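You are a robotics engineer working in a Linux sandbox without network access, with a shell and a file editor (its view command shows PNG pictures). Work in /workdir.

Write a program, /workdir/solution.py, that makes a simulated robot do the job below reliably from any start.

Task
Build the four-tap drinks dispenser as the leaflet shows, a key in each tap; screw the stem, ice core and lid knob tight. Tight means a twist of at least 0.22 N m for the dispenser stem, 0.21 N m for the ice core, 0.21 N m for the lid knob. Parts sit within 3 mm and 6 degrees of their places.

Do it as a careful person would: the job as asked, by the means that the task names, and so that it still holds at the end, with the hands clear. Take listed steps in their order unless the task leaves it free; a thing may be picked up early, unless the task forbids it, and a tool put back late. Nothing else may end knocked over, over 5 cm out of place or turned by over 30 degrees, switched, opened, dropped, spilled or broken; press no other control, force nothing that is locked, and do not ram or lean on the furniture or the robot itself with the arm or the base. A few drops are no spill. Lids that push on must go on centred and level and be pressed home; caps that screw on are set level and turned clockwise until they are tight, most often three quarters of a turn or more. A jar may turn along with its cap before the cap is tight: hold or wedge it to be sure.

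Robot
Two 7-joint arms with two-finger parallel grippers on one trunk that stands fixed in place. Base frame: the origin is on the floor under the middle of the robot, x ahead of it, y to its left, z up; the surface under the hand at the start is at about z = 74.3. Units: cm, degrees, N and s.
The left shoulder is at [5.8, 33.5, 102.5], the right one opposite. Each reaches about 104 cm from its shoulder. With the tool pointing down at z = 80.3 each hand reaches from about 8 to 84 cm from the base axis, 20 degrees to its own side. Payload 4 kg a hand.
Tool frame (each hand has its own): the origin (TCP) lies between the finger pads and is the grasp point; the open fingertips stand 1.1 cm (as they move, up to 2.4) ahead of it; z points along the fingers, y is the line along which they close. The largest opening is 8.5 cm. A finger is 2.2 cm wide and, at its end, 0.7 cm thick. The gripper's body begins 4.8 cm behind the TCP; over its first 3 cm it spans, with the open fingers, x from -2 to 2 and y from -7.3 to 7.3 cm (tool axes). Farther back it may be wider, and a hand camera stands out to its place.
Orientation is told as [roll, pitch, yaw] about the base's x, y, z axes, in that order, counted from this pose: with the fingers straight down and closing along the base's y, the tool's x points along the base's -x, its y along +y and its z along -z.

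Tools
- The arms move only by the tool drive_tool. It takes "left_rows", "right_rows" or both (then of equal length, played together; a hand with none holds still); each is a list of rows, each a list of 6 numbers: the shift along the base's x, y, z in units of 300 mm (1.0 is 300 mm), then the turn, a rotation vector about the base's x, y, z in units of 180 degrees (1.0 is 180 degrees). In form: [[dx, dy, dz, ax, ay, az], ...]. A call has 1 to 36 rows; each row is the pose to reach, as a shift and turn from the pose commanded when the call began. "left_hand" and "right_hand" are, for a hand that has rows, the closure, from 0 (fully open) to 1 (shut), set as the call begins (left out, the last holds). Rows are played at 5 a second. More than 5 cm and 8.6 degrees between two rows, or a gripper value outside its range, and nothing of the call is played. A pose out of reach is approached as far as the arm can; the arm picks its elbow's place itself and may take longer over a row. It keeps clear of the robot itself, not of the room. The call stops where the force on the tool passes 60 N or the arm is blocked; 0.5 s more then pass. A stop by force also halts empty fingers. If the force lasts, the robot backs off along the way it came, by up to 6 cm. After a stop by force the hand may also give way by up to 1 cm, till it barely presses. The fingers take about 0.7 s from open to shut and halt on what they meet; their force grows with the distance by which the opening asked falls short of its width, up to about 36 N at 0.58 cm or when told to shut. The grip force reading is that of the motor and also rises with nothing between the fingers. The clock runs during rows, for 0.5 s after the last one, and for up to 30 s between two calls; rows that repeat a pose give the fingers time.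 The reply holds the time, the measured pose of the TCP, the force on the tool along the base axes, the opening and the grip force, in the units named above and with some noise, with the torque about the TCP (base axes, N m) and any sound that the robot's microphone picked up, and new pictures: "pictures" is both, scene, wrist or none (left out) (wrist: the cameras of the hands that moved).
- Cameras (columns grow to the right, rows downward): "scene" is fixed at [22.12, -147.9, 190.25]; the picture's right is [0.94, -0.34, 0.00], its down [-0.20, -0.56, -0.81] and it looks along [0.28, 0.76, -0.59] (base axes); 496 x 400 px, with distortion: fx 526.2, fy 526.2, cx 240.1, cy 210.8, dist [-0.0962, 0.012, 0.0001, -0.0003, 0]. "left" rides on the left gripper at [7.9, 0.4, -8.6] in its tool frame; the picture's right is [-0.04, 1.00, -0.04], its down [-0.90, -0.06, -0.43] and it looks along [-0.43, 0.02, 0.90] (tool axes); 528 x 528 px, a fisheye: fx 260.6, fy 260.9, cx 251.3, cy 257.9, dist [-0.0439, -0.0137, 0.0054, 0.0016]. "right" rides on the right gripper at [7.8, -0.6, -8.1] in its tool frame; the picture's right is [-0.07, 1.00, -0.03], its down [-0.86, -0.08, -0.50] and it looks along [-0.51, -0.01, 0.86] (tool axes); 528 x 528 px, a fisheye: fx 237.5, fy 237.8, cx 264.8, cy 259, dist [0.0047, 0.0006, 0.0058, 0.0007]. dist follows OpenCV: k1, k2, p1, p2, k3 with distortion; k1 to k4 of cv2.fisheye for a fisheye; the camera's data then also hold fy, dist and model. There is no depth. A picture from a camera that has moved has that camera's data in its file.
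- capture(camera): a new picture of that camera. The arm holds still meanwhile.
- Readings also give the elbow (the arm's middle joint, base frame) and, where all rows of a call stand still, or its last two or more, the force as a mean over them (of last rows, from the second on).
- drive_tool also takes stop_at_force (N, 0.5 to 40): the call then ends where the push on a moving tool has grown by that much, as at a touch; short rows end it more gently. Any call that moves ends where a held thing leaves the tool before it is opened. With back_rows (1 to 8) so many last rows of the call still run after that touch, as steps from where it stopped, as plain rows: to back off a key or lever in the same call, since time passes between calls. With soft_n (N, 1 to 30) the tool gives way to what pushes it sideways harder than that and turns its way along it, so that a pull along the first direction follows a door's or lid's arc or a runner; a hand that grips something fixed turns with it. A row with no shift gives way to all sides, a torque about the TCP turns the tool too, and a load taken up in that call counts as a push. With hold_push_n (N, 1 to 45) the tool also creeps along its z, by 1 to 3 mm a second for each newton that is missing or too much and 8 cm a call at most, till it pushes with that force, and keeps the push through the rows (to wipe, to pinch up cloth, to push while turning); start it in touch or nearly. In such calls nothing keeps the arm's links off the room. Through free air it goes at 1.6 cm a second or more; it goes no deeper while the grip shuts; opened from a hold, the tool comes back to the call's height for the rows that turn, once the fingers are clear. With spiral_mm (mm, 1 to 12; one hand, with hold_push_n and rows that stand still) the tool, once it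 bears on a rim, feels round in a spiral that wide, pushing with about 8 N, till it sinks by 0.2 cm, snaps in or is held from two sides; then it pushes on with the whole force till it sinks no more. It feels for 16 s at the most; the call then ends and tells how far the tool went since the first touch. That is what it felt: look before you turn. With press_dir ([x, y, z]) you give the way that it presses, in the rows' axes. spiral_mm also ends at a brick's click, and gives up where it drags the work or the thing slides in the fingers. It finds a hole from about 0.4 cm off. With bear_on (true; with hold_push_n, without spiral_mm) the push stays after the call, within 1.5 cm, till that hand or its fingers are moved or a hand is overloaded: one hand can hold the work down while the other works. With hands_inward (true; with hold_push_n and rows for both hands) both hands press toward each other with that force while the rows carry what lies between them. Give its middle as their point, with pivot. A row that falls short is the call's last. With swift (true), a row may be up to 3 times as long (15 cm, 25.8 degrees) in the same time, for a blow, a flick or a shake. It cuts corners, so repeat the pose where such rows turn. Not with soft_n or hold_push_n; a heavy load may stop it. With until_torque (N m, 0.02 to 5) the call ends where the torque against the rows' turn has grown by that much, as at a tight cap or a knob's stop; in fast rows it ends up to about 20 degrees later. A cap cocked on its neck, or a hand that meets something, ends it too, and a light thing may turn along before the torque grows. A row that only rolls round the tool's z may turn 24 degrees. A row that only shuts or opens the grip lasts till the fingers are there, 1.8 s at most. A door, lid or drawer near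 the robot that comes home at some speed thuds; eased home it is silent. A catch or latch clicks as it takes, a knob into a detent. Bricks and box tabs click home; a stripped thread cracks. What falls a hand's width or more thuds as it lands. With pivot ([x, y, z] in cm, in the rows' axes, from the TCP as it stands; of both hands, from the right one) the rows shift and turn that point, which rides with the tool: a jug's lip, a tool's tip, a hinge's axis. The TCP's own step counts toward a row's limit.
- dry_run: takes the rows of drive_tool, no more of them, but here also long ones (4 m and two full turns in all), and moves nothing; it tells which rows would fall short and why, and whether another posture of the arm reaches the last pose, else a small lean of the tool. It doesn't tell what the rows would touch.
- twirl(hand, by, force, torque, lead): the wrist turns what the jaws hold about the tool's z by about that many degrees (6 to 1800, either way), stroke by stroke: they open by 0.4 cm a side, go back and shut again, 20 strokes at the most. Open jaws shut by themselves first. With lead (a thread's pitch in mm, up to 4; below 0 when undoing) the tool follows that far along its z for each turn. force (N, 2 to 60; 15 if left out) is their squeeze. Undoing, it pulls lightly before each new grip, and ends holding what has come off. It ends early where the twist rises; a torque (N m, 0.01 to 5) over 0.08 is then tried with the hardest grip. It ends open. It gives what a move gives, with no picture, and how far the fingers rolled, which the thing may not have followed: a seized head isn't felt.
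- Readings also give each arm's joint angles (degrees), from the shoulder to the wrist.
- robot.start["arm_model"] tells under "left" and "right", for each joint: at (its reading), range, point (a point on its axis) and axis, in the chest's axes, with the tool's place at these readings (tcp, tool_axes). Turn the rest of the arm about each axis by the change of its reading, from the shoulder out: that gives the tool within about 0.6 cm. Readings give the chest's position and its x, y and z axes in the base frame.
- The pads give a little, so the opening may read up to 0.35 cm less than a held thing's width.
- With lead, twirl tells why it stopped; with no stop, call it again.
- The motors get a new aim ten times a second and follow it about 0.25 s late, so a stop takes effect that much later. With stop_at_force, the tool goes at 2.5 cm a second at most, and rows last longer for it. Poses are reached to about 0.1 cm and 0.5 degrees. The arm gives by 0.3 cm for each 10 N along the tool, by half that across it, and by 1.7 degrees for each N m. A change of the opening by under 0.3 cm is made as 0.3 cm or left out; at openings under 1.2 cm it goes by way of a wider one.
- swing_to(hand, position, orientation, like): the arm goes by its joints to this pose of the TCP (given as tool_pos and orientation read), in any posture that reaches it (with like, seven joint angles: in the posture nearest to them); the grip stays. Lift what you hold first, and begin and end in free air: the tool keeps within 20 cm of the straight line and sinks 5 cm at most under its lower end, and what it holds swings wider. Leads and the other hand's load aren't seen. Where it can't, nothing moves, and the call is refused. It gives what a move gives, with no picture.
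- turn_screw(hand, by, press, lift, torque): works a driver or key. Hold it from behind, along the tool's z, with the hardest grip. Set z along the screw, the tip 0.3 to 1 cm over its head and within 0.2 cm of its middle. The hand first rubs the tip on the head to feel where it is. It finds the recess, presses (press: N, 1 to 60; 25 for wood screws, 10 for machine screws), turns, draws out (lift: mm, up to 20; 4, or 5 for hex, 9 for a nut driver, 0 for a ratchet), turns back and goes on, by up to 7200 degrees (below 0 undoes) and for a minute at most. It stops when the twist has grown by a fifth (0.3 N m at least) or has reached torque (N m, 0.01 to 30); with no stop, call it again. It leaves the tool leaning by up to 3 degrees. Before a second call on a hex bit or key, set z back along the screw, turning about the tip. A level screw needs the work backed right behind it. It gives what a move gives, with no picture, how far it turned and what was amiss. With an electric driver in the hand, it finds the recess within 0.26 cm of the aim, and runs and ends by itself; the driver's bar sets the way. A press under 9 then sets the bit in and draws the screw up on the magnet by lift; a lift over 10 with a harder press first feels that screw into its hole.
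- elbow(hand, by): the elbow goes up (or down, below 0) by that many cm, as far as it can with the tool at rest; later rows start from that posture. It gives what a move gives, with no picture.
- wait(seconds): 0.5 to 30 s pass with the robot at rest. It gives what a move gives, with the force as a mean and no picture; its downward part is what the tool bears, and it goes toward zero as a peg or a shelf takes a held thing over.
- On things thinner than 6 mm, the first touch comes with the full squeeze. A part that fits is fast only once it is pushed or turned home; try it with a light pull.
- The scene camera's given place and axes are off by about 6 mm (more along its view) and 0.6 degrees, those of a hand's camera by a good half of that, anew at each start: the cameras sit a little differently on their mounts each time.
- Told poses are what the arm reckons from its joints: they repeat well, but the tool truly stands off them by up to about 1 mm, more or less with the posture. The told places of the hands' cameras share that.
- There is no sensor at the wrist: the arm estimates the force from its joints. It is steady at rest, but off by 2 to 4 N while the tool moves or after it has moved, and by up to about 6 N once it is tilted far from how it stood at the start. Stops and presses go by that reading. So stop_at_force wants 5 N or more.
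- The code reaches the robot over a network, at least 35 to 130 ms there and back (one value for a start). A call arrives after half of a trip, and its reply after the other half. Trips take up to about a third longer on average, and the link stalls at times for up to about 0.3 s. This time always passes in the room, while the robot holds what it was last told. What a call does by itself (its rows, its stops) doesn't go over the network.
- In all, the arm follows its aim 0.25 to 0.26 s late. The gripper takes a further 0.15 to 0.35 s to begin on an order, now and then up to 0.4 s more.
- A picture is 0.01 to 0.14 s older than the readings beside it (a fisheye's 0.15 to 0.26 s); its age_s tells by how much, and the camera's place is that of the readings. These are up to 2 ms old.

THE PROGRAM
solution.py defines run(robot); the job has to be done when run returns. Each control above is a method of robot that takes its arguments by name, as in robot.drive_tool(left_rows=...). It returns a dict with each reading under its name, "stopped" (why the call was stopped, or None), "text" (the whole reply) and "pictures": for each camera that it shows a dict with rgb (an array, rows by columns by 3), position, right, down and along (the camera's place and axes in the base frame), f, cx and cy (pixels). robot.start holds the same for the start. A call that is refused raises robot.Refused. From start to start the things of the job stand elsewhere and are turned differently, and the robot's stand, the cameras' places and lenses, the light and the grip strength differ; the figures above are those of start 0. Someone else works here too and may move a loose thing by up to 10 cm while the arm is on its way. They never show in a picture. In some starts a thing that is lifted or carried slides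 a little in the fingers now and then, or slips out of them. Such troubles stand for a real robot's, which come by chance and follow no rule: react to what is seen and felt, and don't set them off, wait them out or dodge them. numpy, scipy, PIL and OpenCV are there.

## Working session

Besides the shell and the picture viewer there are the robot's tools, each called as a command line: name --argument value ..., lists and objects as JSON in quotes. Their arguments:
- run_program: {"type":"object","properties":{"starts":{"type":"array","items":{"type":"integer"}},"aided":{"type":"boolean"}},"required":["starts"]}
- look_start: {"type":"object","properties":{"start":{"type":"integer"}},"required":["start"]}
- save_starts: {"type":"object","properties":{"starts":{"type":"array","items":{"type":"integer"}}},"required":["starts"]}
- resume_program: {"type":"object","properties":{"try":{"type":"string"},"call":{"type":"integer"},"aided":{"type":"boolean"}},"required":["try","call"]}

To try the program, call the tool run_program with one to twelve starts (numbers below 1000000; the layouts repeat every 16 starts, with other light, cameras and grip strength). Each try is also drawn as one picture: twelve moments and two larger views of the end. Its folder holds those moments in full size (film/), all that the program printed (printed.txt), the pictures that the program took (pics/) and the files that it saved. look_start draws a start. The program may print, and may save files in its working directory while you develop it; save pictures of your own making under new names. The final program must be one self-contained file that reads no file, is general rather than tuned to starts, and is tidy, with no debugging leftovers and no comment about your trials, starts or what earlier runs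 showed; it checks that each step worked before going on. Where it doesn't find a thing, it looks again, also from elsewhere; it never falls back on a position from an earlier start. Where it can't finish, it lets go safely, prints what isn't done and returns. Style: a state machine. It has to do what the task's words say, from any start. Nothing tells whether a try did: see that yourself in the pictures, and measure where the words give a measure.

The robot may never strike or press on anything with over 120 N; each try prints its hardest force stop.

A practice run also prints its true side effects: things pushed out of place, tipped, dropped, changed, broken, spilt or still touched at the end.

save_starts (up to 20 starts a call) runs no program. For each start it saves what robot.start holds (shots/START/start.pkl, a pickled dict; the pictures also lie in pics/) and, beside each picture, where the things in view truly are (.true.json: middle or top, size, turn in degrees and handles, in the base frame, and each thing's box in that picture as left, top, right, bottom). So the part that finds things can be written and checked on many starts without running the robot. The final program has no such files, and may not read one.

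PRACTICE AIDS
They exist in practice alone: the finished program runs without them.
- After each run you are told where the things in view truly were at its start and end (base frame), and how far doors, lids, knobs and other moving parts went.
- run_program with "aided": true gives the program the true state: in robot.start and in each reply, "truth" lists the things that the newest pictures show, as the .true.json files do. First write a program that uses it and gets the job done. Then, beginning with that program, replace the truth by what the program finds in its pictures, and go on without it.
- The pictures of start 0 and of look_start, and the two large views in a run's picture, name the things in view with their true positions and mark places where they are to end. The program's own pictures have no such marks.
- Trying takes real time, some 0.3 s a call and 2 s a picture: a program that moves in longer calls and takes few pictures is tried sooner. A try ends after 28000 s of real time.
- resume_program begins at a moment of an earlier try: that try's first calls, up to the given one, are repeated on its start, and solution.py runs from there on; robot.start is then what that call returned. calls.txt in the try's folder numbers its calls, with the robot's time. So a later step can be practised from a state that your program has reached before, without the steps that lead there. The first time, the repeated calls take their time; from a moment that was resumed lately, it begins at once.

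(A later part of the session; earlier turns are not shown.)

```bash
cd /workdir && ls dev dev/src && wc -l dev/src/* && cat dev/src/10_geometry.py dev/src/20_camera.py
```

```text
dev:
base.py
build.sh
cal0.py
cal1.py
exp.py
harness.py
lab.py
mount0.pkl
sol.py
src
sub.py
t_cal.py
t_col.py
t_find.py
t_lay.py
t_model.py
t_ortho.py
t_plan.py
t_x.py
truth.py
v.py
vw.py
x_pan.py
x_survey.py

dev/src:
10_geometry.py
20_camera.py
30_shapes.py
40_fit.py
45_calibrate.py
50_find.py
60_arms.py
70_plan.py
80_machine.py
  165 dev/src/10_geometry.py
   92 dev/src/20_camera.py
  171 dev/src/30_shapes.py
  153 dev/src/40_fit.py
  106 dev/src/45_calibrate.py
  213 dev/src/50_find.py
  192 dev/src/60_arms.py
  212 dev/src/70_plan.py
  281 dev/src/80_machine.py
 1585 total
"""Builds the four-tap drinks dispenser in the leaflet's order.

The hand cameras find each part by fitting a model of its shape to the edges
in their pictures. A state machine takes every part through find, grasp, carry,
insert, screw, release and check. Lengths are in cm, angles in degrees, and
poses are 4 x 4 matrices in the base frame unless a name says otherwise.
"""
import math
from collections import Counter
from copy import copy
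from dataclasses import dataclass
from enum import Enum, auto
from functools import cached_property, lru_cache, partial
from itertools import combinations, product

import cv2
import numpy as np
from scipy import fft, ndimage
from scipy.spatial import cKDTree
from scipy.spatial.transform import Rotation

UP = np.array([0.0, 0.0, 1.0])
FINGERS_DOWN = np.diag([-1.0, 1.0, -1.0])


class Setback(Exception):
    """A step did not work and has to be tried anew."""


class Slipped(Setback):
    """The held part has left the fingers."""


# ---------------------------------------------------------------- geometry

def unit(v):
    return v / (np.linalg.norm(v, axis=-1, keepdims=True) + 1e-12)


def wrap(angle, period=360.0):
    return (angle + period / 2) % period - period / 2


def heading(angle):
    return np.array([math.cos(math.radians(angle)), math.sin(math.radians(angle)), 0.0])


def bearing(v):
    return math.degrees(math.atan2(v[1], v[0]))


def turn(vector):
    return Rotation.from_rotvec(vector, degrees=True).as_matrix()


def turn_vector(matrix):
    return Rotation.from_matrix(matrix).as_rotvec(degrees=True)


def frame(position=(0, 0, 0), rotation=None):
    pose = np.eye(4)
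    pose[:3, 3] = position
    if rotation is not None:
        pose[:3, :3] = rotation
    return pose


def place(pose, points):
    return np.asarray(points, float) @ pose[:3, :3].T + pose[:3, 3]


def shifted(pose, by):
    return frame(by) @ pose


def turned(pose, vector, about=None):
    """The pose turned by a rotation vector about a point, by default its origin."""
    about = pose[:3, 3] if about is None else about
    return frame(about, turn(vector)) @ frame(-about) @ pose


def lean(pose):
    """The angle between the pose's z axis and the vertical."""
    return math.degrees(math.acos(np.clip(pose[2, 2], -1, 1)))


def uprighted(pose):
    return turned(pose, unit(np.cross(pose[:3, 2], UP)) * lean(pose))


def apart(a, b):
    """The level distance between two poses."""
    return float(np.linalg.norm(a[:2, 3] - b[:2, 3]))


def tool_axes(yaw, tilt=0.0):
    """Fingers down, tilted about the closing line so that the camera rises, then yawed."""
    return turn(UP * yaw) @ turn([0, tilt, 0]) @ FINGERS_DOWN


def sample(image, pixels):
    """Interpolated values of an image at an array of (column, row) places."""
    flat = np.asarray(pixels, np.float32).reshape(-1, 2)
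    padded = np.resize(flat, (len(flat) // 512 + 1, 512, 2))
    values = cv2.remap(image, padded, None, cv2.INTER_LINEAR)
    return values.reshape(-1, *image.shape[2:])[:len(flat)].reshape(pixels.shape[:-1] + image.shape[2:])


# ---------------------------------------------------------------- the gripper's shape

FULL_GAP = 8.5
WRIST_BACK = 31.0


def fingertip(gap):
    """How far the fingertips stand ahead of the TCP at this opening."""
    return math.sqrt(5.715 ** 2 - (gap / 2 - 0.52) ** 2) - 3.27


@lru_cache(maxsize=None)
def hand_balls(gap):
    """Balls (x, y, z, radius) in the tool frame that fill the hand and the wrist."""
    half, tip = gap / 2, fingertip(gap)
    finger = [(x, half + 0.37, tip - z, 0.42) for x in (-0.75, 0, 0.75) for z in np.linspace(0.35, 3.5, 6)]
    finger += [(0, half + 0.7, tip - z, 0.7) for z in (1.4, 2.3, 3.2)]
    for (y0, z0), (y1, z1), xs in (((half + 0.8, tip - 4.5), (1.3, -7.7), (-1.25, 0, 1.25)),
                                   ((half + 2.2, tip - 4.8), (6.0, tip - 9.0), (-0.7, 0.7))):
        finger += [(x, y0 + (y1 - y0) * t, z0 + (z1 - z0) * t, 0.8) for x in xs for t in np.linspace(0, 1, 5)]
    finger += [(0, 0.9, -6.8, 2.1), (0, 3.2, -8.3, 2.0), (6.8, 3.0, -15.3, 2.2)]
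    body = [(0, 0, -10.0, 3.2), (-4.2, 0, -10.0, 2.4), (6.8, 0, -15.3, 2.2), (8.2, 0, -9.9, 2.3)]
    body += [(0, 0, -z, 4.2) for z in (12.5, 16, 20, 24)] + [(0, 0, -28, 5.0), (0, 0, -WRIST_BACK, 6.0)]
    return np.array(finger + [(x, -y, z, r) for x, y, z, r in finger] + body)


# ---------------------------------------------------------------- clearances

def room_at(points, pillars):
    """The level distance from points to the nearest of the pillars (x, y, radius, top)."""
    room = np.full(points.shape[:-1], np.inf)
    for x, y, radius, _ in pillars:
        room = np.minimum(room, np.hypot(points[..., 0] - x, points[..., 1] - y) - radius)
    return room


def ball_gaps(poses, balls, pillars):
    """For each pose, ball and nearby pillar: how far beside it, and how far above it, the ball's middle is."""
    middles = (np.einsum("nij,bj->nbi", poses[:, :3, :3], balls[:, :3]) + poses[:, None, :3, 3]).astype(np.float32)
    beside = cKDTree(middles[:, ::3, :2].reshape(-1, 2)).query(pillars[:, :2])[0] - pillars[:, 2]
    x, y, radius, top = pillars[beside <= beside.min() + 18].T.astype(np.float32)
    return np.maximum(np.hypot(middles[..., :1] - x, middles[..., 1:2] - y) - radius, 0), middles[..., 2:] - top


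def clearance(poses, balls, pillars):
    """For each pose, the least distance between the balls that ride with it and the pillars."""
    beside, above = ball_gaps(poses, balls, pillars)
    return (np.hypot(beside, np.maximum(above, 0)).min(2) - balls[:, 3]).min(1)


def lift_needed(poses, balls, pillars, margin):
    """How far each pose has to rise for its balls to clear the pillars by the margin."""
    beside, above = ball_gaps(poses, balls, pillars)
    overlap = (balls[:, 3:] + margin) ** 2 - beside ** 2
    return np.where(overlap > 0, np.sqrt(np.abs(overlap)) - above, -np.inf).max((1, 2))


# ---------------------------------------------------------------- pictures

class View:
    """A hand camera's picture, with the place that it was taken from."""

    def __init__(self, picture, side, tool, gap, mount):
        self.side, self.tool, self.gap = side, tool, round(gap, 1)
        self.rgb = np.asarray(picture["rgb"], np.float32)
        self.told_eye = np.array(picture["position"], float)
        self.told_axes = np.array([picture["right"], picture["down"], picture["along"]], float)
        self.focal = np.array([picture["f"], picture.get("fy", picture["f"])])
        self.centre = np.array([picture["cx"], picture["cy"]])
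        self.lens = np.array(picture["dist"], float)
        self.size = np.array(self.rgb.shape[1::-1])
        self.smooth = cv2.GaussianBlur(self.rgb, (0, 0), 0.6)
        self.grain, self.directions = edge_directions(self.smooth)
        self.mount = mount

    @property
    def eye(self):
        """The camera's place, corrected by the mount: a shift and a turn in its own axes."""
        return self.told_eye + self.mount[:3] @ self.told_axes

    @property
    def axes(self):
        return cv2.Rodrigues(np.radians(self.mount[3:]))[0] @ self.told_axes

    def from_pose(self, tool):
        """The same camera at another tool pose, to tell what it would see from there."""
        view, change = copy(self), tool @ np.linalg.inv(self.tool)
        view.tool, view.told_eye, view.told_axes = tool, place(change, self.told_eye), self.told_axes @ change[:3, :3].T
        return view

    def _stretch(self, angle):
        a2, k = angle * angle, self.lens
        return 1 + a2 * (k[0] + a2 * (k[1] + a2 * (k[2] + a2 * k[3])))

    def project(self, points):
        q = (points - self.eye) @ self.axes.T
        radius = np.hypot(q[..., 0], q[..., 1]) + 1e-9
        angle = np.minimum(np.arctan2(radius, q[..., 2]), 1.4)
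        return q[..., :2] * (angle * self._stretch(angle) / radius)[..., None] * self.focal + self.centre

    def rays(self, pixels):
        m = (pixels - self.centre) / self.focal
        angle = radius = np.linalg.norm(m, axis=-1, keepdims=True) + 1e-9
        for _ in range(8):
            angle = radius / self._stretch(np.minimum(angle, 1.3))
        return np.concatenate([m * np.sin(angle) / radius, np.cos(angle)], -1) @ self.axes

    def sees(self, points, margin=0.08):
        """Which points lie in the picture and are not hidden by the hand."""
        pixels = self.project(points)
        inside = ((pixels > 4) & (pixels < self.size - 5)).all(-1)
        inside &= np.linalg.norm(pixels - self.centre, axis=-1) < 0.48 * self.size[0]
        balls = hand_balls(self.gap)
        balls = balls[(balls[:, 0] < 5) & (balls[:, 2] > -13)]
        centres = place(self.tool, balls[:, :3]) - self.eye
        reach = np.linalg.norm(points - self.eye, axis=-1, keepdims=True)
        along = (points - self.eye) / reach @ centres.T
        hit = ((centres ** 2).sum(1) - along ** 2 < (balls[:, 3] + margin) ** 2) & (along < reach) & (along > 0)
        return inside & ~hit.any(-1)

    @cached_property
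    def clear_mask(self):
        """An image that is 1 where the room shows and 0 on the hand and the lens's rim."""
        coarse = np.stack(np.meshgrid(*[np.arange(1.5, n, 4) for n in self.size]), -1)
        seen = self.sees(self.eye + 40 * self.rays(coarse), margin=0.35)
        return cv2.resize(seen.astype(np.float32), tuple(self.size))


def edge_directions(image, grain=None):
    """The grain of an image and its edge directions, as doubled angles weighted from 0 to 1."""
    gx = cv2.Sobel(image, cv2.CV_32F, 1, 0, scale=0.125)
    gy = cv2.Sobel(image, cv2.CV_32F, 0, 1, scale=0.125)
    xx, xy, yy = (gx * gx).sum(2), (gx * gy).sum(2), (gy * gy).sum(2)
    if grain is None:
        grain = math.sqrt(np.percentile((xx + yy)[image.sum(2) > 150], 35))
    return grain, np.dstack([xx - yy, 2 * xy]) / (xx + yy + (2.0 * grain + 1.5) ** 2)[..., None]


def tints(colours):
    """The logarithms of red over green, of green over blue, and of green."""
    return np.log(colours + 8) @ np.array([[1, 0, 0], [-1, 1, 1], [0, -1, 0]])


def level_grid(low, high, step, z):
    """Points on a level plane, indexed by x and then y."""
    x, y = np.meshgrid(np.arange(low[0], high[0], step), np.arange(low[1], high[1], step), indexing="ij")
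    return np.dstack([x, y, np.full_like(x, z)])
```

```bash
cd /workdir && cat dev/src/30_shapes.py dev/src/40_fit.py
```

```text
# ---------------------------------------------------------------- shapes

class Lathe:
    """A turned solid: a closed profile of (radius, height), and its sharp circles."""

    def __init__(self, profile, circles=(), at=np.eye(4), outline=True):
        self.profile = np.array(profile + profile[:1], float)
        self.circles, self.at, self.back = circles, at, np.linalg.inv(at)
        self.outline = outline

    def edges(self, eye):
        """Points on the circles and the outline as seen from the eye, with their tangents."""
        eye = place(self.back, eye)
        points, tangents = [], []
        for r, z in self.circles:
            a = np.linspace(0, 2 * np.pi, int(16 + 12 * r), endpoint=False)
            points.append(np.c_[r * np.cos(a), r * np.sin(a), np.full_like(a, z)])
            tangents.append(np.c_[-np.sin(a), np.cos(a), 0 * a])
        for start, end in zip(self.profile, self.profile[1:]):
            dr, dz = unit(end - start)
            if dz < 0.3 or not self.outline:
                continue
            n = math.ceil(np.linalg.norm(end - start) / 0.2)
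            r, z = (start + (end - start) * ((np.arange(n) + 0.5) / n)[:, None]).T
            cosine = (dz * r - dr * (z - eye[2])) / (dz * math.hypot(*eye[:2]) + 1e-9)
            r, z, cosine = (v[np.abs(cosine) < 0.8] for v in (r, z, cosine))
            for sign in (-1, 1):
                a = math.atan2(eye[1], eye[0]) + sign * np.arccos(cosine)
                points.append(np.c_[r * np.cos(a), r * np.sin(a), z])
                tangents.append(np.c_[dr * np.cos(a), dr * np.sin(a), np.full_like(a, dz)])
        return place(self.at, np.vstack(points)), np.vstack(tangents) @ self.at[:3, :3].T

    def hides(self, points, eye):
        """Which points have this solid between them and the eye."""
        p = place(self.back, points)[:, None]
        d = unit(place(self.back, eye) - p)
        start, step = self.profile[:-1], np.diff(self.profile, axis=0)
        a, b = step[:, 1], -step[:, 0]
        level, slope = a * start[:, 0] + b * (start[:, 1] - p[..., 2]), -b * d[..., 2]
        qa = a * a * (d[..., :2] ** 2).sum(-1) - slope ** 2 + 1e-12
        qb = a * a * (p[..., :2] * d[..., :2]).sum(-1) - level * slope
        qc = a * a * (p[..., :2] ** 2).sum(-1) - level ** 2
        hidden = np.zeros(len(points), bool)
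        for sign in (-1, 1):
            t = (sign * np.sqrt(np.maximum(qb * qb - qa * qc, 0)) - qb) / qa
            q = p + t[..., None] * d
            rz = np.stack([np.hypot(q[..., 0], q[..., 1]), q[..., 2]], -1) - start
            along = np.clip((rz * step).sum(-1) / ((step ** 2).sum(-1) + 1e-12), 0, 1)
            hidden |= ((np.linalg.norm(rz - along[..., None] * step, axis=-1) < 1e-3) & (t > 0.03)).any(1)
        return hidden

    def skin(self):
        """Points spread over the surface."""
        points = []
        for start, end in zip(self.profile, self.profile[1:]):
            for r, z in np.linspace(start, end, math.ceil(np.linalg.norm(end - start) / 1.8), endpoint=False):
                a = np.linspace(0, 2 * np.pi, 4 * math.ceil(0.3 + r), endpoint=False)
                points.append(np.c_[r * np.cos(a), r * np.sin(a), np.full_like(a, z)])
        return place(self.at, np.vstack(points))

    def discs(self):
        """Rows of middle, axis and radius for discs that together span the solid."""
        return [np.r_[place(self.at, z * UP), self.at[:3, 2], r] for start, end in zip(self.profile, self.profile[1:])
                for r, z in np.linspace(start, end, 1 + int(abs(end[1] - start[1])), endpoint=False)]


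class Box:
    """A box about the z axis, given by its half length, half width, bottom and top."""

    def __init__(self, x, y, bottom, top):
        self.middle = UP * (bottom + top) / 2
        self.half = np.array([x, y, (top - bottom) / 2])

    def edges(self, eye):
        points, tangents = [np.zeros((0, 3))], [np.zeros((0, 3))]
        eye = eye - self.middle
        for i, sj, sk in product(range(3), (-1, 1), (-1, 1)):
            j, k = (i + 1) % 3, (i + 2) % 3
            if (sj * eye[j] > self.half[j]) != (sk * eye[k] > self.half[k]):
                along = np.linspace(0.2 - self.half[i], self.half[i] - 0.2, int(9 * math.sqrt(self.half[i])))
                edge = np.zeros((len(along), 3))
                edge[:, i], edge[:, j], edge[:, k] = along, sj * self.half[j], sk * self.half[k]
                points.append(edge + self.middle)
                tangents.append(np.tile(np.eye(3)[i], (len(along), 1)))
        return np.vstack(points), np.vstack(tangents)

    def hides(self, points, eye):
        d = unit(eye - points) + 1e-9
        ends = np.stack([(self.middle + s * (self.half - 0.02) - points) / d for s in (-1, 1)])
        return ends.max(0).min(1) > np.maximum(ends.min(0).max(1), 0)

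    def skin(self):
        return self.middle + np.array(list(product(*[np.linspace(-h, h, 2 + int(h)) for h in self.half])))

    def discs(self):
        x, y, z = self.half
        return [np.r_[self.middle + [along, 0, height], UP, 1.1 * y]
                for along in np.linspace(0.6 * y - x, x - 0.6 * y, 2 + int(x)) for height in (-z, z)]


class Shape:
    """A part's form at its nominal size: origin under its middle, z along its axis."""

    def __init__(self, tint, *solids, folds=0):
        self.tint, self.solids, self.folds = tint, solids, folds
        self.discs = np.vstack([solid.discs() for solid in solids])
        self.skin = np.vstack([solid.skin() for solid in solids])
        self.radius = float(np.hypot(self.skin[:, 0], self.skin[:, 1]).max())
        self.height = float(self.skin[:, 2].max())
        self.turns = min(15.0, math.degrees(0.5 / self.radius))

    def edges(self, eye):
        points, tangents = (np.vstack(v) for v in zip(*[solid.edges(eye) for solid in self.solids]))
        shown = ~self.hides(points, eye)
        return points[shown], tangents[shown]

    def hides(self, points, eye):
        return np.any([solid.hides(points, eye) for solid in self.solids], axis=0) & (self.tint != GLASS)


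# Colours as the logarithms of red over green, of green over blue, and of green.
BRASS, STEEL, BLACK = (0.14, 0.65, 4.9), (0.0, 0.15, 4.8), (0.03, 0.1, 4.15)
RUBBER, GLASS, WOOD = (0.85, 0.2, 4.4), (-0.12, 0.18, 4.8), (0.17, 0.4, 4.95)

TAP_RADIUS = 6.85
TAPS = [frame(TAP_RADIUS * heading(a), turn(UP * a)) for a in (0, 90, 180, 270)]

SHAPES = {
    "foot": Shape(BRASS, Lathe(
        [(0, 0), (6.5, 0), (6.5, 0.8), (6.0, 1.4), (1.13, 1.55), (1.13, 3.9), (0.95, 4.05), (0.4, 4.05), (0.4, 5.4),
         (0, 5.4)], [(6.5, 0), (6.5, 0.8), (1.13, 1.55), (0.95, 4.05), (0.4, 5.4)])),
    "drip pan": Shape(STEEL, Lathe(
        [(1.22, 0), (8.1, 0), (8.4, 1.5), (8.1, 1.5), (7.8, 0.3), (1.22, 0.3)], [(8.4, 1.5), (8.1, 1.5), (1.22, 0.3)])),
    "drip grid": Shape(BLACK, Lathe(
        [(1.25, 0), (7.6, 0), (7.6, 1.15), (1.8, 1.15), (1.8, 2.3), (1.25, 2.3)],
        [(7.6, 1.15), (1.8, 2.3), (1.25, 2.3)])),
    "stem": Shape(BRASS, Lathe(
        [(0, 0), (1.58, 0), (1.58, 0.6), (1.25, 1.5), (1.5, 3.0), (1.5, 5.2), (1.25, 6.1), (1.68, 6.8), (1.68, 7.35),
         (0.42, 7.35), (0.42, 11.5), (0, 11.5)], [(1.58, 0), (1.68, 7.35), (0.42, 11.5)])),
    "tap ring": Shape(
        STEEL, Lathe([(0.54, 1.8), (2.43, 1.8), (2.43, 3.6), (0.54, 3.6)], [(2.43, 3.6), (0.54, 3.6)]),
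        *[Lathe([(0, 0), (0.35, 0), (0.35, 1.3), (0.92, 1.5), (0.92, 3.6), (0.57, 3.6), (0.57, 1.9), (0, 1.9)],
                [(0.92, 3.6), (0.57, 3.6)], tap, outline=False) for tap in TAPS],
        *[Lathe([(0, 0.9), (0.35, 0.9), (0.35, 4.4), (0, 4.4)], (), tap @ frame(2.7 * UP, turn([0, -90, 0])))
          for tap in TAPS], folds=4),
    "tap": Shape(STEEL, Lathe([(0.57, 1.9), (0.92, 1.9), (0.92, 3.6), (0.57, 3.6)], [(0.92, 3.6), (0.57, 3.6)],
                              outline=False)),
    "key": Shape(BLACK, Box(1.22, 0.37, 2.0, 3.55), Lathe(
        [(0, 0), (0.46, 0), (0.46, 1.7), (0.75, 1.7), (0.75, 2.0), (0, 2.0)], [(0.46, 0), (0.75, 2.0)]), folds=2),
    "seal": Shape(RUBBER, Lathe(
        [(0.54, 0), (2.28, 0), (2.28, 0.5), (0.54, 0.5)], [(2.28, 0), (2.28, 0.5), (0.54, 0.5)])),
    "globe": Shape(GLASS, Lathe(
        [(0.54, 0), (4.8, 0), (4.8, 8.1), (4.45, 8.1), (4.45, 0.5), (0.54, 0.5)],
        [(4.8, 7.55), (4.8, 7.15), (4.45, 0.5), (0.54, 0.5)])),
    "ice core": Shape(STEEL, Lathe(
        [(0, 0), (1.47, 0), (1.47, 9.25), (0.3, 9.25), (0.3, 11.9), (0, 11.9)], [(1.5, 0), (1.47, 9.25), (0.3, 11.9)])),
    "strainer": Shape(BRASS, Lathe(
        [(1.63, 0), (4.1, 0), (4.1, 0.2), (2.03, 0.2), (2.03, 1.5), (1.63, 1.5)],
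        [(4.1, 0.2), (2.03, 0.2), (2.03, 1.5), (1.63, 1.5)])),
    "lid": Shape(BRASS, Lathe(
        [(0.45, 0), (4.3, 0), (4.3, 0.6), (5.05, 0.6), (5.05, 0.9), (3.6, 1.8), (1.32, 2.5), (1.32, 3.7), (0.45, 3.7)],
        [(5.05, 0.9), (1.32, 2.5), (1.32, 3.7), (0.45, 3.7)])),
    "knob": Shape(BLACK, Lathe(
        [(0, 0), (1.08, 0), (1.08, 1.4), (1.5, 1.7), (1.5, 2.6), (1.1, 2.95), (0, 3.0)],
        [(1.08, 0), (1.5, 1.7), (1.5, 2.6)])),
    "key block": Shape(WOOD, Box(8.5, 1.9, 0, 1.7), folds=2),
    "seal rest": Shape(WOOD, Lathe([(0, 0), (4.0, 0), (4.0, 1.1), (0, 1.1)])),
}
KEY_SLOTS = [(x, 0, 0.4) for x in (-6.4, -2.13, 2.13, 6.4)]


# ---------------------------------------------------------------- fitting shapes to pictures

@dataclass(eq=False)
class Thing:
    """A part at its true size, where it is believed to be."""
    kind: str
    pose: np.ndarray
    size: float
    match: float = 0.0

    @property
    def shape(self):
        return SHAPES[self.kind]

    @property
    def at(self):
        return self.pose[:3, 3]

    @property
    def middle(self):
        return self.point(UP * self.shape.height / 2)

    @property
    def top(self):
        return self.point(UP * self.shape.height)

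    def point(self, local):
        return place(self.pose, np.asarray(local) * self.size)

    def local(self, points):
        return (points - self.at) @ self.pose[:3, :3] / self.size

    def moved(self, pose):
        return Thing(self.kind, pose, self.size)

    def pillars(self):
        """Upright pillars (x, y, radius, top) that together enclose the thing."""
        discs = self.shape.discs
        middles, radii = self.point(discs[:, :3]), discs[:, 6] * self.size
        rise = np.linalg.norm(discs[:, 3:6] @ self.pose[:2, :3].T, axis=1)
        pillars = np.unique(np.c_[middles[:, :2], radii, middles[:, 2] + radii * rise].round(2), axis=0)
        step = pillars[:, None] - pillars
        encloses = (np.linalg.norm(step[..., :2], axis=-1) <= step[..., 2]) & (step[..., 3] >= 0)
        return pillars[encloses.sum(0) == 1]

    def edges(self, view, others=()):
        """The edge points that the view shows, and the picture's direction across each."""
        points, tangents = self.shape.edges(self.local(view.eye))
        points, tangents = self.point(points), tangents @ self.pose[:3, :3].T
        shown = view.sees(points)
        for other in others:
            shown &= ~other.shape.hides(other.local(points), other.local(view.eye))
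        points = points[shown]
        along = unit(view.project(points + 0.01 * tangents[shown]) - view.project(points))
        return points, along[:, ::-1] * [1, -1]


def edge_support(view, points, across):
    """For each edge point, from -1 to 1: has the picture an edge of that direction there?"""
    doubled = np.stack([across[:, 0] ** 2 - across[:, 1] ** 2, 2 * across[:, 0] * across[:, 1]], -1)
    return (sample(view.directions, view.project(points)) * doubled).sum(-1)


def match(thing, views, others=()):
    support = np.concatenate([edge_support(view, *thing.edges(view, others)) for view in views])
    return float(support.sum() / (len(support) + 10))


def shifts_within(reach, step, axes=np.eye(3)[:2]):
    steps = np.arange(-round(reach / step), round(reach / step) + 1) * step
    shifts = np.array(list(product(steps, repeat=len(axes)))) @ axes
    return shifts[np.linalg.norm(shifts, axis=1) <= reach + 1e-6]


def search(guesses, views, shifts, others=(), keep=1):
    """The guesses that match best, each moved by its best shift."""
    found = []
    for guess in guesses:
        total, count = np.zeros(len(shifts)), 10
        for view in views:
            points, across = guess.edges(view, others)
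            thin = slice(None, None, len(points) // 150 + 1)
            total += edge_support(view, points[thin] + shifts[:, None], across[thin]).sum(1)
            count += len(points[thin])
        found.append(guess.moved(shifted(guess.pose, shifts[total.argmax()])))
        found[-1].match = total.max() / count
    return sorted(found, key=lambda thing: -thing.match)[:keep]


def pixel_slopes(view, points):
    """How each point's pixel moves with its place: an array of 2 x 3 matrices."""
    return np.stack([view.project(points + 0.01 * e) - view.project(points) for e in np.eye(3)], -1) / 0.01


def motions(points, pivot, axes=np.eye(3)):
    """How points move per cm along, and per degree about, three axes: 3 x 6 matrices."""
    slides = np.broadcast_to(axes.T, (len(points), 3, 3))
    turns = np.stack([np.cross(axis, points - pivot) for axis in axes], -1)
    return np.concatenate([slides, np.radians(turns)], -1)


def edge_offsets(view, points, across, reach):
    """How many pixels off the nearest clear edge lies from each point, and how clear it is."""
    steps = np.arange(-2 * reach - 1, 2 * reach + 1.1, 0.5)
    line = view.project(points)[:, None] + steps[:, None] * across[:, None]
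    along = (across[:, ::-1] * [1, -1])[:, None]
    profile = sum(sample(view.smooth, line + k * along) for k in (-1.2, 0, 1.2)) / 3
    slope = np.linalg.norm(profile[:, 2:] - profile[:, :-2], axis=-1)
    before, here, after = slope[:, :-2], slope[:, 1:-1], slope[:, 2:]
    clear = here ** 2 / (here ** 2 + (view.grain + 1.5) ** 2)
    appeal = clear * here ** 0.4 * np.exp(-0.5 * (steps[2:-2] / reach) ** 2) * ((here >= before) & (here > after))
    best = np.arange(len(points)), appeal.argmax(1)
    fine = 0.25 * (before - after)[best] / np.minimum((before + after - 2 * here)[best], -1e-6)
    return steps[2:-2][best[1]] + np.clip(fine, -0.25, 0.25), clear[best] * (appeal[best] > 0)


def refine(thing, views, spread, others=(), axes=np.eye(3), pivot=None):
    """Move a thing onto the pictures' edges; spread tells how freely it may shift and turn."""
    pivot = thing.middle if pivot is None else pivot
    stiffness, moved = 1 / np.maximum(spread, 1e-4) ** 2, np.zeros(6)
    for reach in (2.0, 1.5, 1.0, 1.0):
        normal, pull = np.diag(stiffness), -stiffness * moved
        for view in views:
            points, across = thing.edges(view, others)
            if len(points):
                offset, clear = edge_offsets(view, points, across, reach)
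                rows = np.einsum("ni,nij,njk->nk", across, pixel_slopes(view, points), motions(points, pivot, axes))
                weight = clear / (1 + (offset / (0.6 * reach)) ** 2) ** 2
                normal, pull = normal + (rows.T * weight) @ rows, pull + (rows.T * weight) @ offset
        step = np.linalg.solve(normal, pull)
        moved += step
        thing = thing.moved(shifted(turned(thing.pose, step[3:] @ axes, pivot), step[:3] @ axes))
        pivot = pivot + step[:3] @ axes
    thing.match = match(thing, views, others)
    return thing


def settle(thing, views, reach, others=(), rise=0.0):
    """The best fit of a standing thing within a level distance of where it is believed to be."""
    step = 1.3 * min(np.linalg.norm(view.eye - thing.middle) / view.focal[0] for view in views)
    turns = thing.shape.turns * np.array([0, -0.5, 0.5]) if thing.shape.folds else [0]
    guesses = [thing.moved(turned(thing.pose, UP * angle)) for angle in turns]
    found = search(guesses, views, shifts_within(reach, step), others)[0]
    return refine(found, views, np.array([0.3, 0.3, rise, 0, 0, 3 if thing.shape.folds else 0]), others)


def best_views(thing, views, count):
    """The nearest views that show nearly all of a thing."""
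    skin = thing.point(thing.shape.skin[::3])
    showing = [view for view in views if view.sees(skin).mean() > 0.85]
    return sorted(showing, key=lambda view: np.linalg.norm(view.eye - thing.middle))[:count]
```

```bash
cd /workdir && cat dev/src/45_calibrate.py dev/src/50_find.py
```

```text
# ---------------------------------------------------------------- calibrating the cameras

DOT_RINGS = ((12, 2.866), (18, 4.102), (24, 5.338), (30, 6.574))
DOT_HEIGHT = 1.15
DOTS = np.array([r * heading(360 * k / n) + DOT_HEIGHT * UP for n, r in DOT_RINGS for k in range(n)])


def bright_dots(view, middle, reach):
    """Light dots on a dark ground, on the level plane through the middle."""
    step = 0.07
    ground = level_grid(middle - reach, middle + reach, step, middle[2])
    grey = sample(view.rgb, view.project(ground)).mean(2)
    blob = cv2.GaussianBlur(grey, (0, 0), 0.16 / step) - cv2.GaussianBlur(grey, (0, 0), 0.26 / step)
    i, j = np.nonzero(((blob == ndimage.maximum_filter(blob, 11)) & (blob > 4))[9:-9, 9:-9])
    i, j = i + 9, j + 9
    ring = np.array([heading(a)[:2] for a in range(0, 360, 30)]) * 0.6 / step
    around = sample(grey, np.c_[j, i][:, None] + ring)
    rise = grey[i, j] - around.mean(1)
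    good = (rise > 0.3 * grey[i, j]) & (np.ptp(around, axis=1) < 0.45 * rise)
    i, j = i[good], j[good]
    dots = ground[i, j]
    for axis, (di, dj) in enumerate(((1, 0), (0, 1))):
        before, after = blob[i - di, j - dj], blob[i + di, j + dj]
        dots[:, axis] += step * 0.5 * (before - after) / (before + after - 2 * blob[i, j] - 1e-6)
    return dots[view.sees(dots, margin=0.3)]


def read_dots(view, grid, reach=1.5):
    """The grid as this view alone places it, and the (dot numbers, pixels) that it shows."""
    middle = grid.point(DOT_HEIGHT * UP)
    dots = bright_dots(view, middle, 7.8 + reach)
    if len(dots) < 16:
        return None
    centres = middle + shifts_within(reach, 0.12)
    radii = np.linalg.norm(dots - centres[:, None], axis=-1)
    sizes = grid.size * np.linspace(0.94, 1.06, 7)
    rings = (radii / sizes[:, None, None] - DOT_RINGS[0][1]) / (DOT_RINGS[1][1] - DOT_RINGS[0][1])
    fit = (np.cos(2 * np.pi * rings) * (np.abs(rings - 1.5) < 1.9)).sum(-1)
    s, c = np.unravel_index(fit.argmax(), fit.shape)
    counts = np.array([n for n, _ in DOT_RINGS])[np.clip(np.round(rings[s, c]), 0, 3).astype(int)]
    angles = np.arctan2(dots[:, 1] - centres[c, 1], dots[:, 0] - centres[c, 0])
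    yaws = bearing(grid.pose[:3, 0]) + np.arange(-30, 30, 0.5)
    yaw = yaws[np.cos(counts * (angles - np.radians(yaws)[:, None])).sum(1).argmax()]
    seen = Thing(grid.kind, frame(centres[c] - DOT_HEIGHT * sizes[s] * UP, turn(UP * yaw)), sizes[s])
    off, number = cKDTree(seen.point(DOTS)).query(dots)
    good = off < 0.3
    if good.sum() < max(16, 0.7 * (radii[c] < 7).sum()):
        return None
    seen.pose = shifted(seen.pose, (dots[good] - seen.point(DOTS[number[good]])).mean(0))
    return seen, number[good], view.project(dots[good])


def read_marks(view, thing):
    """Points of a thing, in its own frame, and the pixels at which the view shows them."""
    if thing.kind == "drip grid":
        reading = read_dots(view, thing)
        if reading:
            thing.pose = frame(thing.at, reading[0].pose[:3, :3])
            return DOTS[reading[1]], reading[2]
    elif best_views(thing, [view], 1) and unit(view.eye - thing.middle)[2] > 0.7:
        seen = settle(thing, [view], 1.0)
        if seen.match > 0.35:
            mark = seen.edges(view)[0].mean(0, keepdims=True)
            return seen.local(mark), view.project(mark)
    return None


def calibrate(sightings, mounts, size):
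    """Solve for the cameras' mounts, the places of the things sighted, and their size, which it returns.

    A sighting is (thing, view, points, pixels). Each view may be a little off by
    the arm's own error. Things and mounts are updated in place.
    """
    sides, things = list(mounts), list(dict.fromkeys(sighting[0] for sighting in sightings))
    spread = np.r_[[0.35] * 12, 0.03, [0.05] * 6, [5.0] * 4 * len(things)]
    offsets = np.zeros((2, 3))
    for leeway in (30, 10, 4, 2, 2):
        state = np.r_[mounts[sides[0]], mounts[sides[1]], size - 1, offsets.ravel(), np.zeros(4 * len(things))]
        normal, pull = np.diag(1 / spread ** 2), -state / spread ** 2
        for thing, view, marks, pixels in sightings:
            n, k = things.index(thing), sides.index(view.side)
            points = thing.point(marks) + offsets[k]
            moves = np.zeros((len(points), 3, len(spread) + 6))
            moves[..., 6 * k:6 * k + 6] = motions(points, view.eye, view.axes) * [-1, -1, -1, 1, 1, 1]
            moves[..., 12] = (points - thing.at) / size * (len(points) > 1)
            moves[..., 13 + 3 * k:16 + 3 * k] = np.eye(3)
            moves[..., 19 + 4 * n:23 + 4 * n] = motions(points, thing.at)[..., [0, 1, 2, 5]] * [1, 1, 1, len(points) > 1]
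            moves[..., -6:] = motions(points, view.tool[:3, 3]) * [0.03, 0.03, 0.03, 0.07, 0.07, 0.07]
            miss = pixels - view.project(points)
            usual = np.median(miss, axis=0)
            trust = 3 / (1 + ((miss - usual) ** 2).sum(1))
            rows = (pixel_slopes(view, points) @ moves * trust[:, None, None]).reshape(2 * len(points), -1)
            rows, own = rows[:, :-6], rows[:, -6:]
            rest = rows - own @ np.linalg.solve(own.T @ own + np.eye(6), own.T @ rows)
            rest /= 1 + usual @ usual / leeway ** 2
            normal, pull = normal + rest.T @ rows, pull + rest.T @ (miss * trust[:, None]).ravel()
        step = np.linalg.solve(normal, pull)
        for k, side in enumerate(sides):
            mounts[side] += step[6 * k:6 * k + 6]
        size += step[12]
        offsets += step[13:19].reshape(2, 3)
        for thing, move in zip(things, step[19:].reshape(-1, 4)):
            thing.pose, thing.size = shifted(turned(thing.pose, UP * move[3]), move[:3]), size
    return size


# ---------------------------------------------------------------- finding things

MAP_LOW, MAP_HIGH, MAP_STEP = np.array([30.0, -96.0]), np.array([118.0, 80.0]), 0.16
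ROUGH_TABLE_HEIGHT = 74.3
LEAST_MATCH = 0.22


def find_grid(views, z):
    """The drip grid, known by its crowd of dots."""
    dots = np.vstack([bright_dots(view, np.r_[view.eye[:2], z + DOT_HEIGHT], 22) for view in views])
    if len(dots) < 30:
        return None
    middle = dots[cKDTree(dots).query_ball_point(dots, 7.5, return_length=True).argmax()]
    crowd = dots[np.linalg.norm(dots - middle, axis=1) < 11]
    middle = np.percentile(crowd, (4, 96), axis=0).mean(0)
    grid = Thing("drip grid", frame(middle - DOT_HEIGHT * UP), 1.0)
    readings = [reading for view in best_views(grid, views, 4) if (reading := read_dots(view, grid, 2.5))]
    return max(readings, key=lambda reading: len(reading[1]))[0] if readings else None


def outline_spectra(guess, cells):
    """The Fourier transforms of a thing's level edges as seen from above, by their height."""
    points, tangents = guess.shape.edges(guess.local(guess.middle + [0.1, 0.1, 200]))
    points, tangents = guess.point(points), tangents @ guess.pose[:3, :3].T
    across = (tangents[:, 0] - 1j * tangents[:, 1]) ** 2 / len(points)
    index = np.round((points - guess.middle)[:, :2] / MAP_STEP).astype(int)
    levels, spectra = np.round(points[:, 2] / 0.6).astype(int), {}
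    for level in np.unique(levels):
        outline = np.zeros((cells, cells), np.complex64)
        np.add.at(outline, tuple(index[levels == level].T), across[levels == level])
        spectra[0.6 * level] = fft.fft2(outline).conj()
    return spectra


def candidates(guesses, views, allowed, count):
    """For each kind among the guesses, the places where its outline shows best in the views."""
    cells, coarse = 320, 2 * MAP_STEP
    shape = np.ceil((MAP_HIGH - MAP_LOW) / coarse).astype(int)
    scores, weights = np.zeros((len(guesses), *shape), np.float32), np.full(shape, 0.15, np.float32)
    outlines = [outline_spectra(guess, cells) for guess in guesses]
    for view in views:
        corner = np.clip(np.round((view.eye[:2] - MAP_LOW) / coarse).astype(int) - cells // 4, 0, shape - cells // 2)
        low, window = MAP_LOW + corner * coarse, tuple(slice(c, c + cells // 2) for c in corner)
        plane, spectra = level_grid(low, low + (cells - 0.5) * MAP_STEP, MAP_STEP, 0), {}
        for z in set().union(*outlines):
            pixels = view.project(plane + z * UP)
            directions = edge_directions(sample(view.smooth, pixels), view.grain)[1]
            spectra[z] = fft.fft2((directions[..., 0] + 1j * directions[..., 1]) * sample(view.clear_mask, pixels))
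        ground = plane[::2, ::2] + guesses[0].at[2] * UP
        clear = ndimage.uniform_filter(sample(view.clear_mask, view.project(ground)), 25)
        weight = clear ** 4 * np.exp(-((ground - view.eye)[..., :2] ** 2).sum(-1) / 17 ** 2)
        weights[window] += weight
        for score, outline in zip(scores, outlines):
            response = fft.ifft2(sum(spectra[z] * outline[z] for z in outline)).real
            score[window] += weight * cv2.dilate(response, np.ones((5, 5)))[::2, ::2]
    places = MAP_LOW + np.moveaxis(np.indices(shape), 0, -1) * coarse
    scores = ndimage.uniform_filter(scores / weights, (1, 3, 3)) * allowed(places)
    found = []
    for kind in dict.fromkeys(guess.kind for guess in guesses):
        numbers = [n for n, guess in enumerate(guesses) if guess.kind == kind]
        best = scores[numbers].max(0)
        for _ in range(count):
            i, j = np.unravel_index(best.argmax(), best.shape)
            guess = guesses[numbers[scores[numbers, i, j].argmax()]]
            found.append(guess.moved(shifted(guess.pose, np.r_[places[i, j] - guess.middle[:2], 0])))
            best[np.linalg.norm(places - places[i, j], axis=-1) < 2.0] = -1
    return found


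def off_colour(thing, view):
    """From 0 to 2: how unlike the thing's colour the picture is where the thing should be."""
    inner = thing.middle + 0.7 * (thing.point(thing.shape.skin) - thing.middle)
    tint = np.median(tints(sample(view.smooth, view.project(inner))), axis=0)
    return min(2.0, float((((tint - thing.shape.tint) / [0.25, 0.35, 0.6]) ** 2).sum()))


def confirm(thing, views, others=()):
    """The thing where its nearest views place it, each on its own, rated by edges and colour."""
    views = best_views(thing, views, 4)
    if not views:
        return thing.moved(thing.pose)
    fits = [settle(thing, [view], 1.0, others) for view in views]
    best = max(fits, key=lambda fit: fit.match)
    found = thing.moved(frame(np.median([fit.at for fit in fits], axis=0), best.pose[:3, :3]))
    found.match = (sum(fit.match for fit in fits) / (len(fits) + 0.2)
                   - 0.1 * np.median([off_colour(fit, view) for fit, view in zip(fits, views)]))
    return found


def standing(kind, z, size):
    """A kind of thing standing on a level, turned in every way that makes a difference."""
    shape = SHAPES[kind]
    yaws = np.arange(0, 360 / shape.folds, shape.turns) if shape.folds else [0]
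    return [Thing(kind, frame(z * UP, turn(UP * yaw)), size) for yaw in yaws]


class Table:
    """The table's top, known by its colour, and the leaflet that stands on it."""
    STEP, LEAFLET_AREA, LEAFLET_HEIGHT = 0.5, 100.0, 28.0

    def __init__(self, views, grid):
        self.z = grid.at[2]
        self.ground = level_grid(MAP_LOW, MAP_HIGH, self.STEP, self.z)
        middle = (np.abs(self.ground[..., 0] - grid.at[0]) < 12) & (np.abs(self.ground[..., 1]) < 35)
        votes, total = 0, 0.004
        for side in {view.side for view in views}:
            seen = [self._seen_in(view) for view in views if view.side == side]
            usual = np.median(np.vstack([tint[middle & (weight > 0.1)] for tint, weight in seen]), axis=0)
            for tint, weight in seen:
                votes += weight * (np.linalg.norm((tint - usual) * [1, 1, 0.15], axis=-1) < 0.11)
                total += weight
        self.bare = (votes / total).astype(np.float32)
        labels, _ = ndimage.label(ndimage.binary_opening(self.bare > 0.5, iterations=3))
        top = (labels == np.bincount(labels[middle & (labels > 0)]).argmax()).astype(np.uint8)
        cv2.fillConvexPoly(top, cv2.convexHull(cv2.findNonZero(top)), 1)
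        self.margins = ndimage.distance_transform_edt(np.pad(top, 1))[1:-1, 1:-1].astype(np.float32) * self.STEP

    def _seen_in(self, view):
        pixels = view.project(self.ground)
        return (tints(sample(cv2.blur(view.rgb, (3, 3)), pixels)),
                (sample(view.clear_mask, pixels) > 0.99) * unit(view.eye - self.ground)[..., 2] ** 6)

    def margin(self, points):
        """How far inside the table's edge the points lie."""
        return sample(self.margins, ((points[..., :2] - MAP_LOW) / self.STEP)[..., ::-1])

    def leaflet(self, things):
        """Pillars around whatever covers much of the table and is none of the things."""
        known = np.vstack([thing.pillars() for thing in things])
        covered = (self.bare < 0.3) & (self.margins > 0) & (room_at(self.ground, known) > 1.5)
        labels, _ = ndimage.label(ndimage.binary_opening(covered, iterations=4))
        large = (labels > 0) & (np.bincount(labels.ravel())[labels] * self.STEP ** 2 > self.LEAFLET_AREA)
        points = self.ground[::6, ::6][ndimage.binary_erosion(large, iterations=3)[::6, ::6]]
        return points[:, [0, 1, 2, 2]] * [1, 1, 0, 1] + [0, 0, 2.5, self.LEAFLET_HEIGHT]


class Scene:
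    """What stands where: loose parts, the parts built so far, and the things to leave alone."""
    LARGE = ("foot", "drip pan", "tap ring", "globe", "strainer", "lid", "key block")
    SMALL = ("stem", "ice core", "knob", "seal")

    def __init__(self, views, mounts):
        grid = find_grid(views, ROUGH_TABLE_HEIGHT)
        if grid is None:
            raise Setback("the drip grid was not found")
        grid = Thing(grid.kind, shifted(grid.pose, (ROUGH_TABLE_HEIGHT - grid.at[2]) * UP), 1.0)
        self.size, self.loose, self.built, self.fixtures = 1.0, [grid], [], []
        self._calibrate(views, mounts)
        self.table, self.leaflet = Table(views, grid), np.zeros((0, 4))
        self.discover([guess for kind in self.LARGE for guess in self.upright(kind)], views, 3)
        self.leaflet = self.table.leaflet(self.things)
        for _ in range(2):
            self._calibrate(views, mounts)
        self.table.z = grid.at[2]
        self.discover([guess for kind in self.SMALL for guess in self.upright(kind)], views, 8)
        self.find_keys(views)

    def _calibrate(self, views, mounts):
        sightings = [(thing, view, *marks) for thing in self.loose for view in views
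                     if thing.shape.tint != GLASS and (marks := read_marks(view, thing))]
        self.size = calibrate(sightings, mounts, self.size)
        for thing in self.things:
            thing.size = self.size
            thing.pose = shifted(thing.pose, (self.loose[0].at[2] - thing.at[2]) * UP)

    @property
    def things(self):
        return self.built + self.loose + self.fixtures

    def named(self, kind):
        return next((thing for thing in self.things if thing.kind == kind), None)

    def pillars(self, without=()):
        return np.vstack([self.leaflet] + [thing.pillars() for thing in self.things if thing not in without])

    def near(self, thing, without=()):
        """The things that may hide some of a thing."""
        return [other for other in self.things
                if other is not thing and other not in without and other.top[2] > thing.at[2] + 0.2
                and apart(thing.pose, other.pose) < thing.shape.radius + other.shape.radius + other.top[2] - thing.at[2]]

    def upright(self, kind):
        """The ways in which a kind of part may stand by itself."""
        levels = [0, SHAPES["seal rest"].height] if kind == "seal" else [0]
        return [guess for z in levels for guess in standing(kind, self.table.z + z * self.size, self.size)]

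    def discover(self, guesses, views, tries):
        """Add the best find of each kind among the guesses, where nothing else stands."""
        known, found = self.pillars(), []
        places = candidates(guesses, views, lambda p: (self.table.margin(p) > 1) & (room_at(p, known) > 0.8), tries)
        for thing in sorted((confirm(guess, views) for guess in places),
                            key=lambda thing: -thing.match - 0.02 * thing.shape.radius):
            if thing.match > LEAST_MATCH and all(other.kind != thing.kind and room_at(thing.middle, other.pillars()) > 1
                                                 for other in found):
                found.append(thing)
                (self.fixtures if thing.shape.tint == WOOD else self.loose).append(thing)
                if thing.kind == "seal" and thing.at[2] > self.table.z + 0.5:
                    self.fixtures.append(Thing("seal rest", frame([*thing.at[:2], self.table.z]), self.size))

    def find_keys(self, views):
        """Add the keys that stand in the key block."""
        block = self.named("key block")
        if block is None or not best_views(block, views, 1):
            return
        block.pose = settle(block, best_views(block, views, 4), 0.8).pose
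        for slot in KEY_SLOTS:
            guesses = [key.moved(shifted(key.pose, block.point(slot))) for key in standing("key", 0, self.size)]
            showing = best_views(guesses[0], views, 4)
            key = settle(search(guesses, showing, shifts_within(0.3, 0.1), [block])[0], showing, 0.1, [block])
            if key.match > LEAST_MATCH:
                self.loose.append(key)
```

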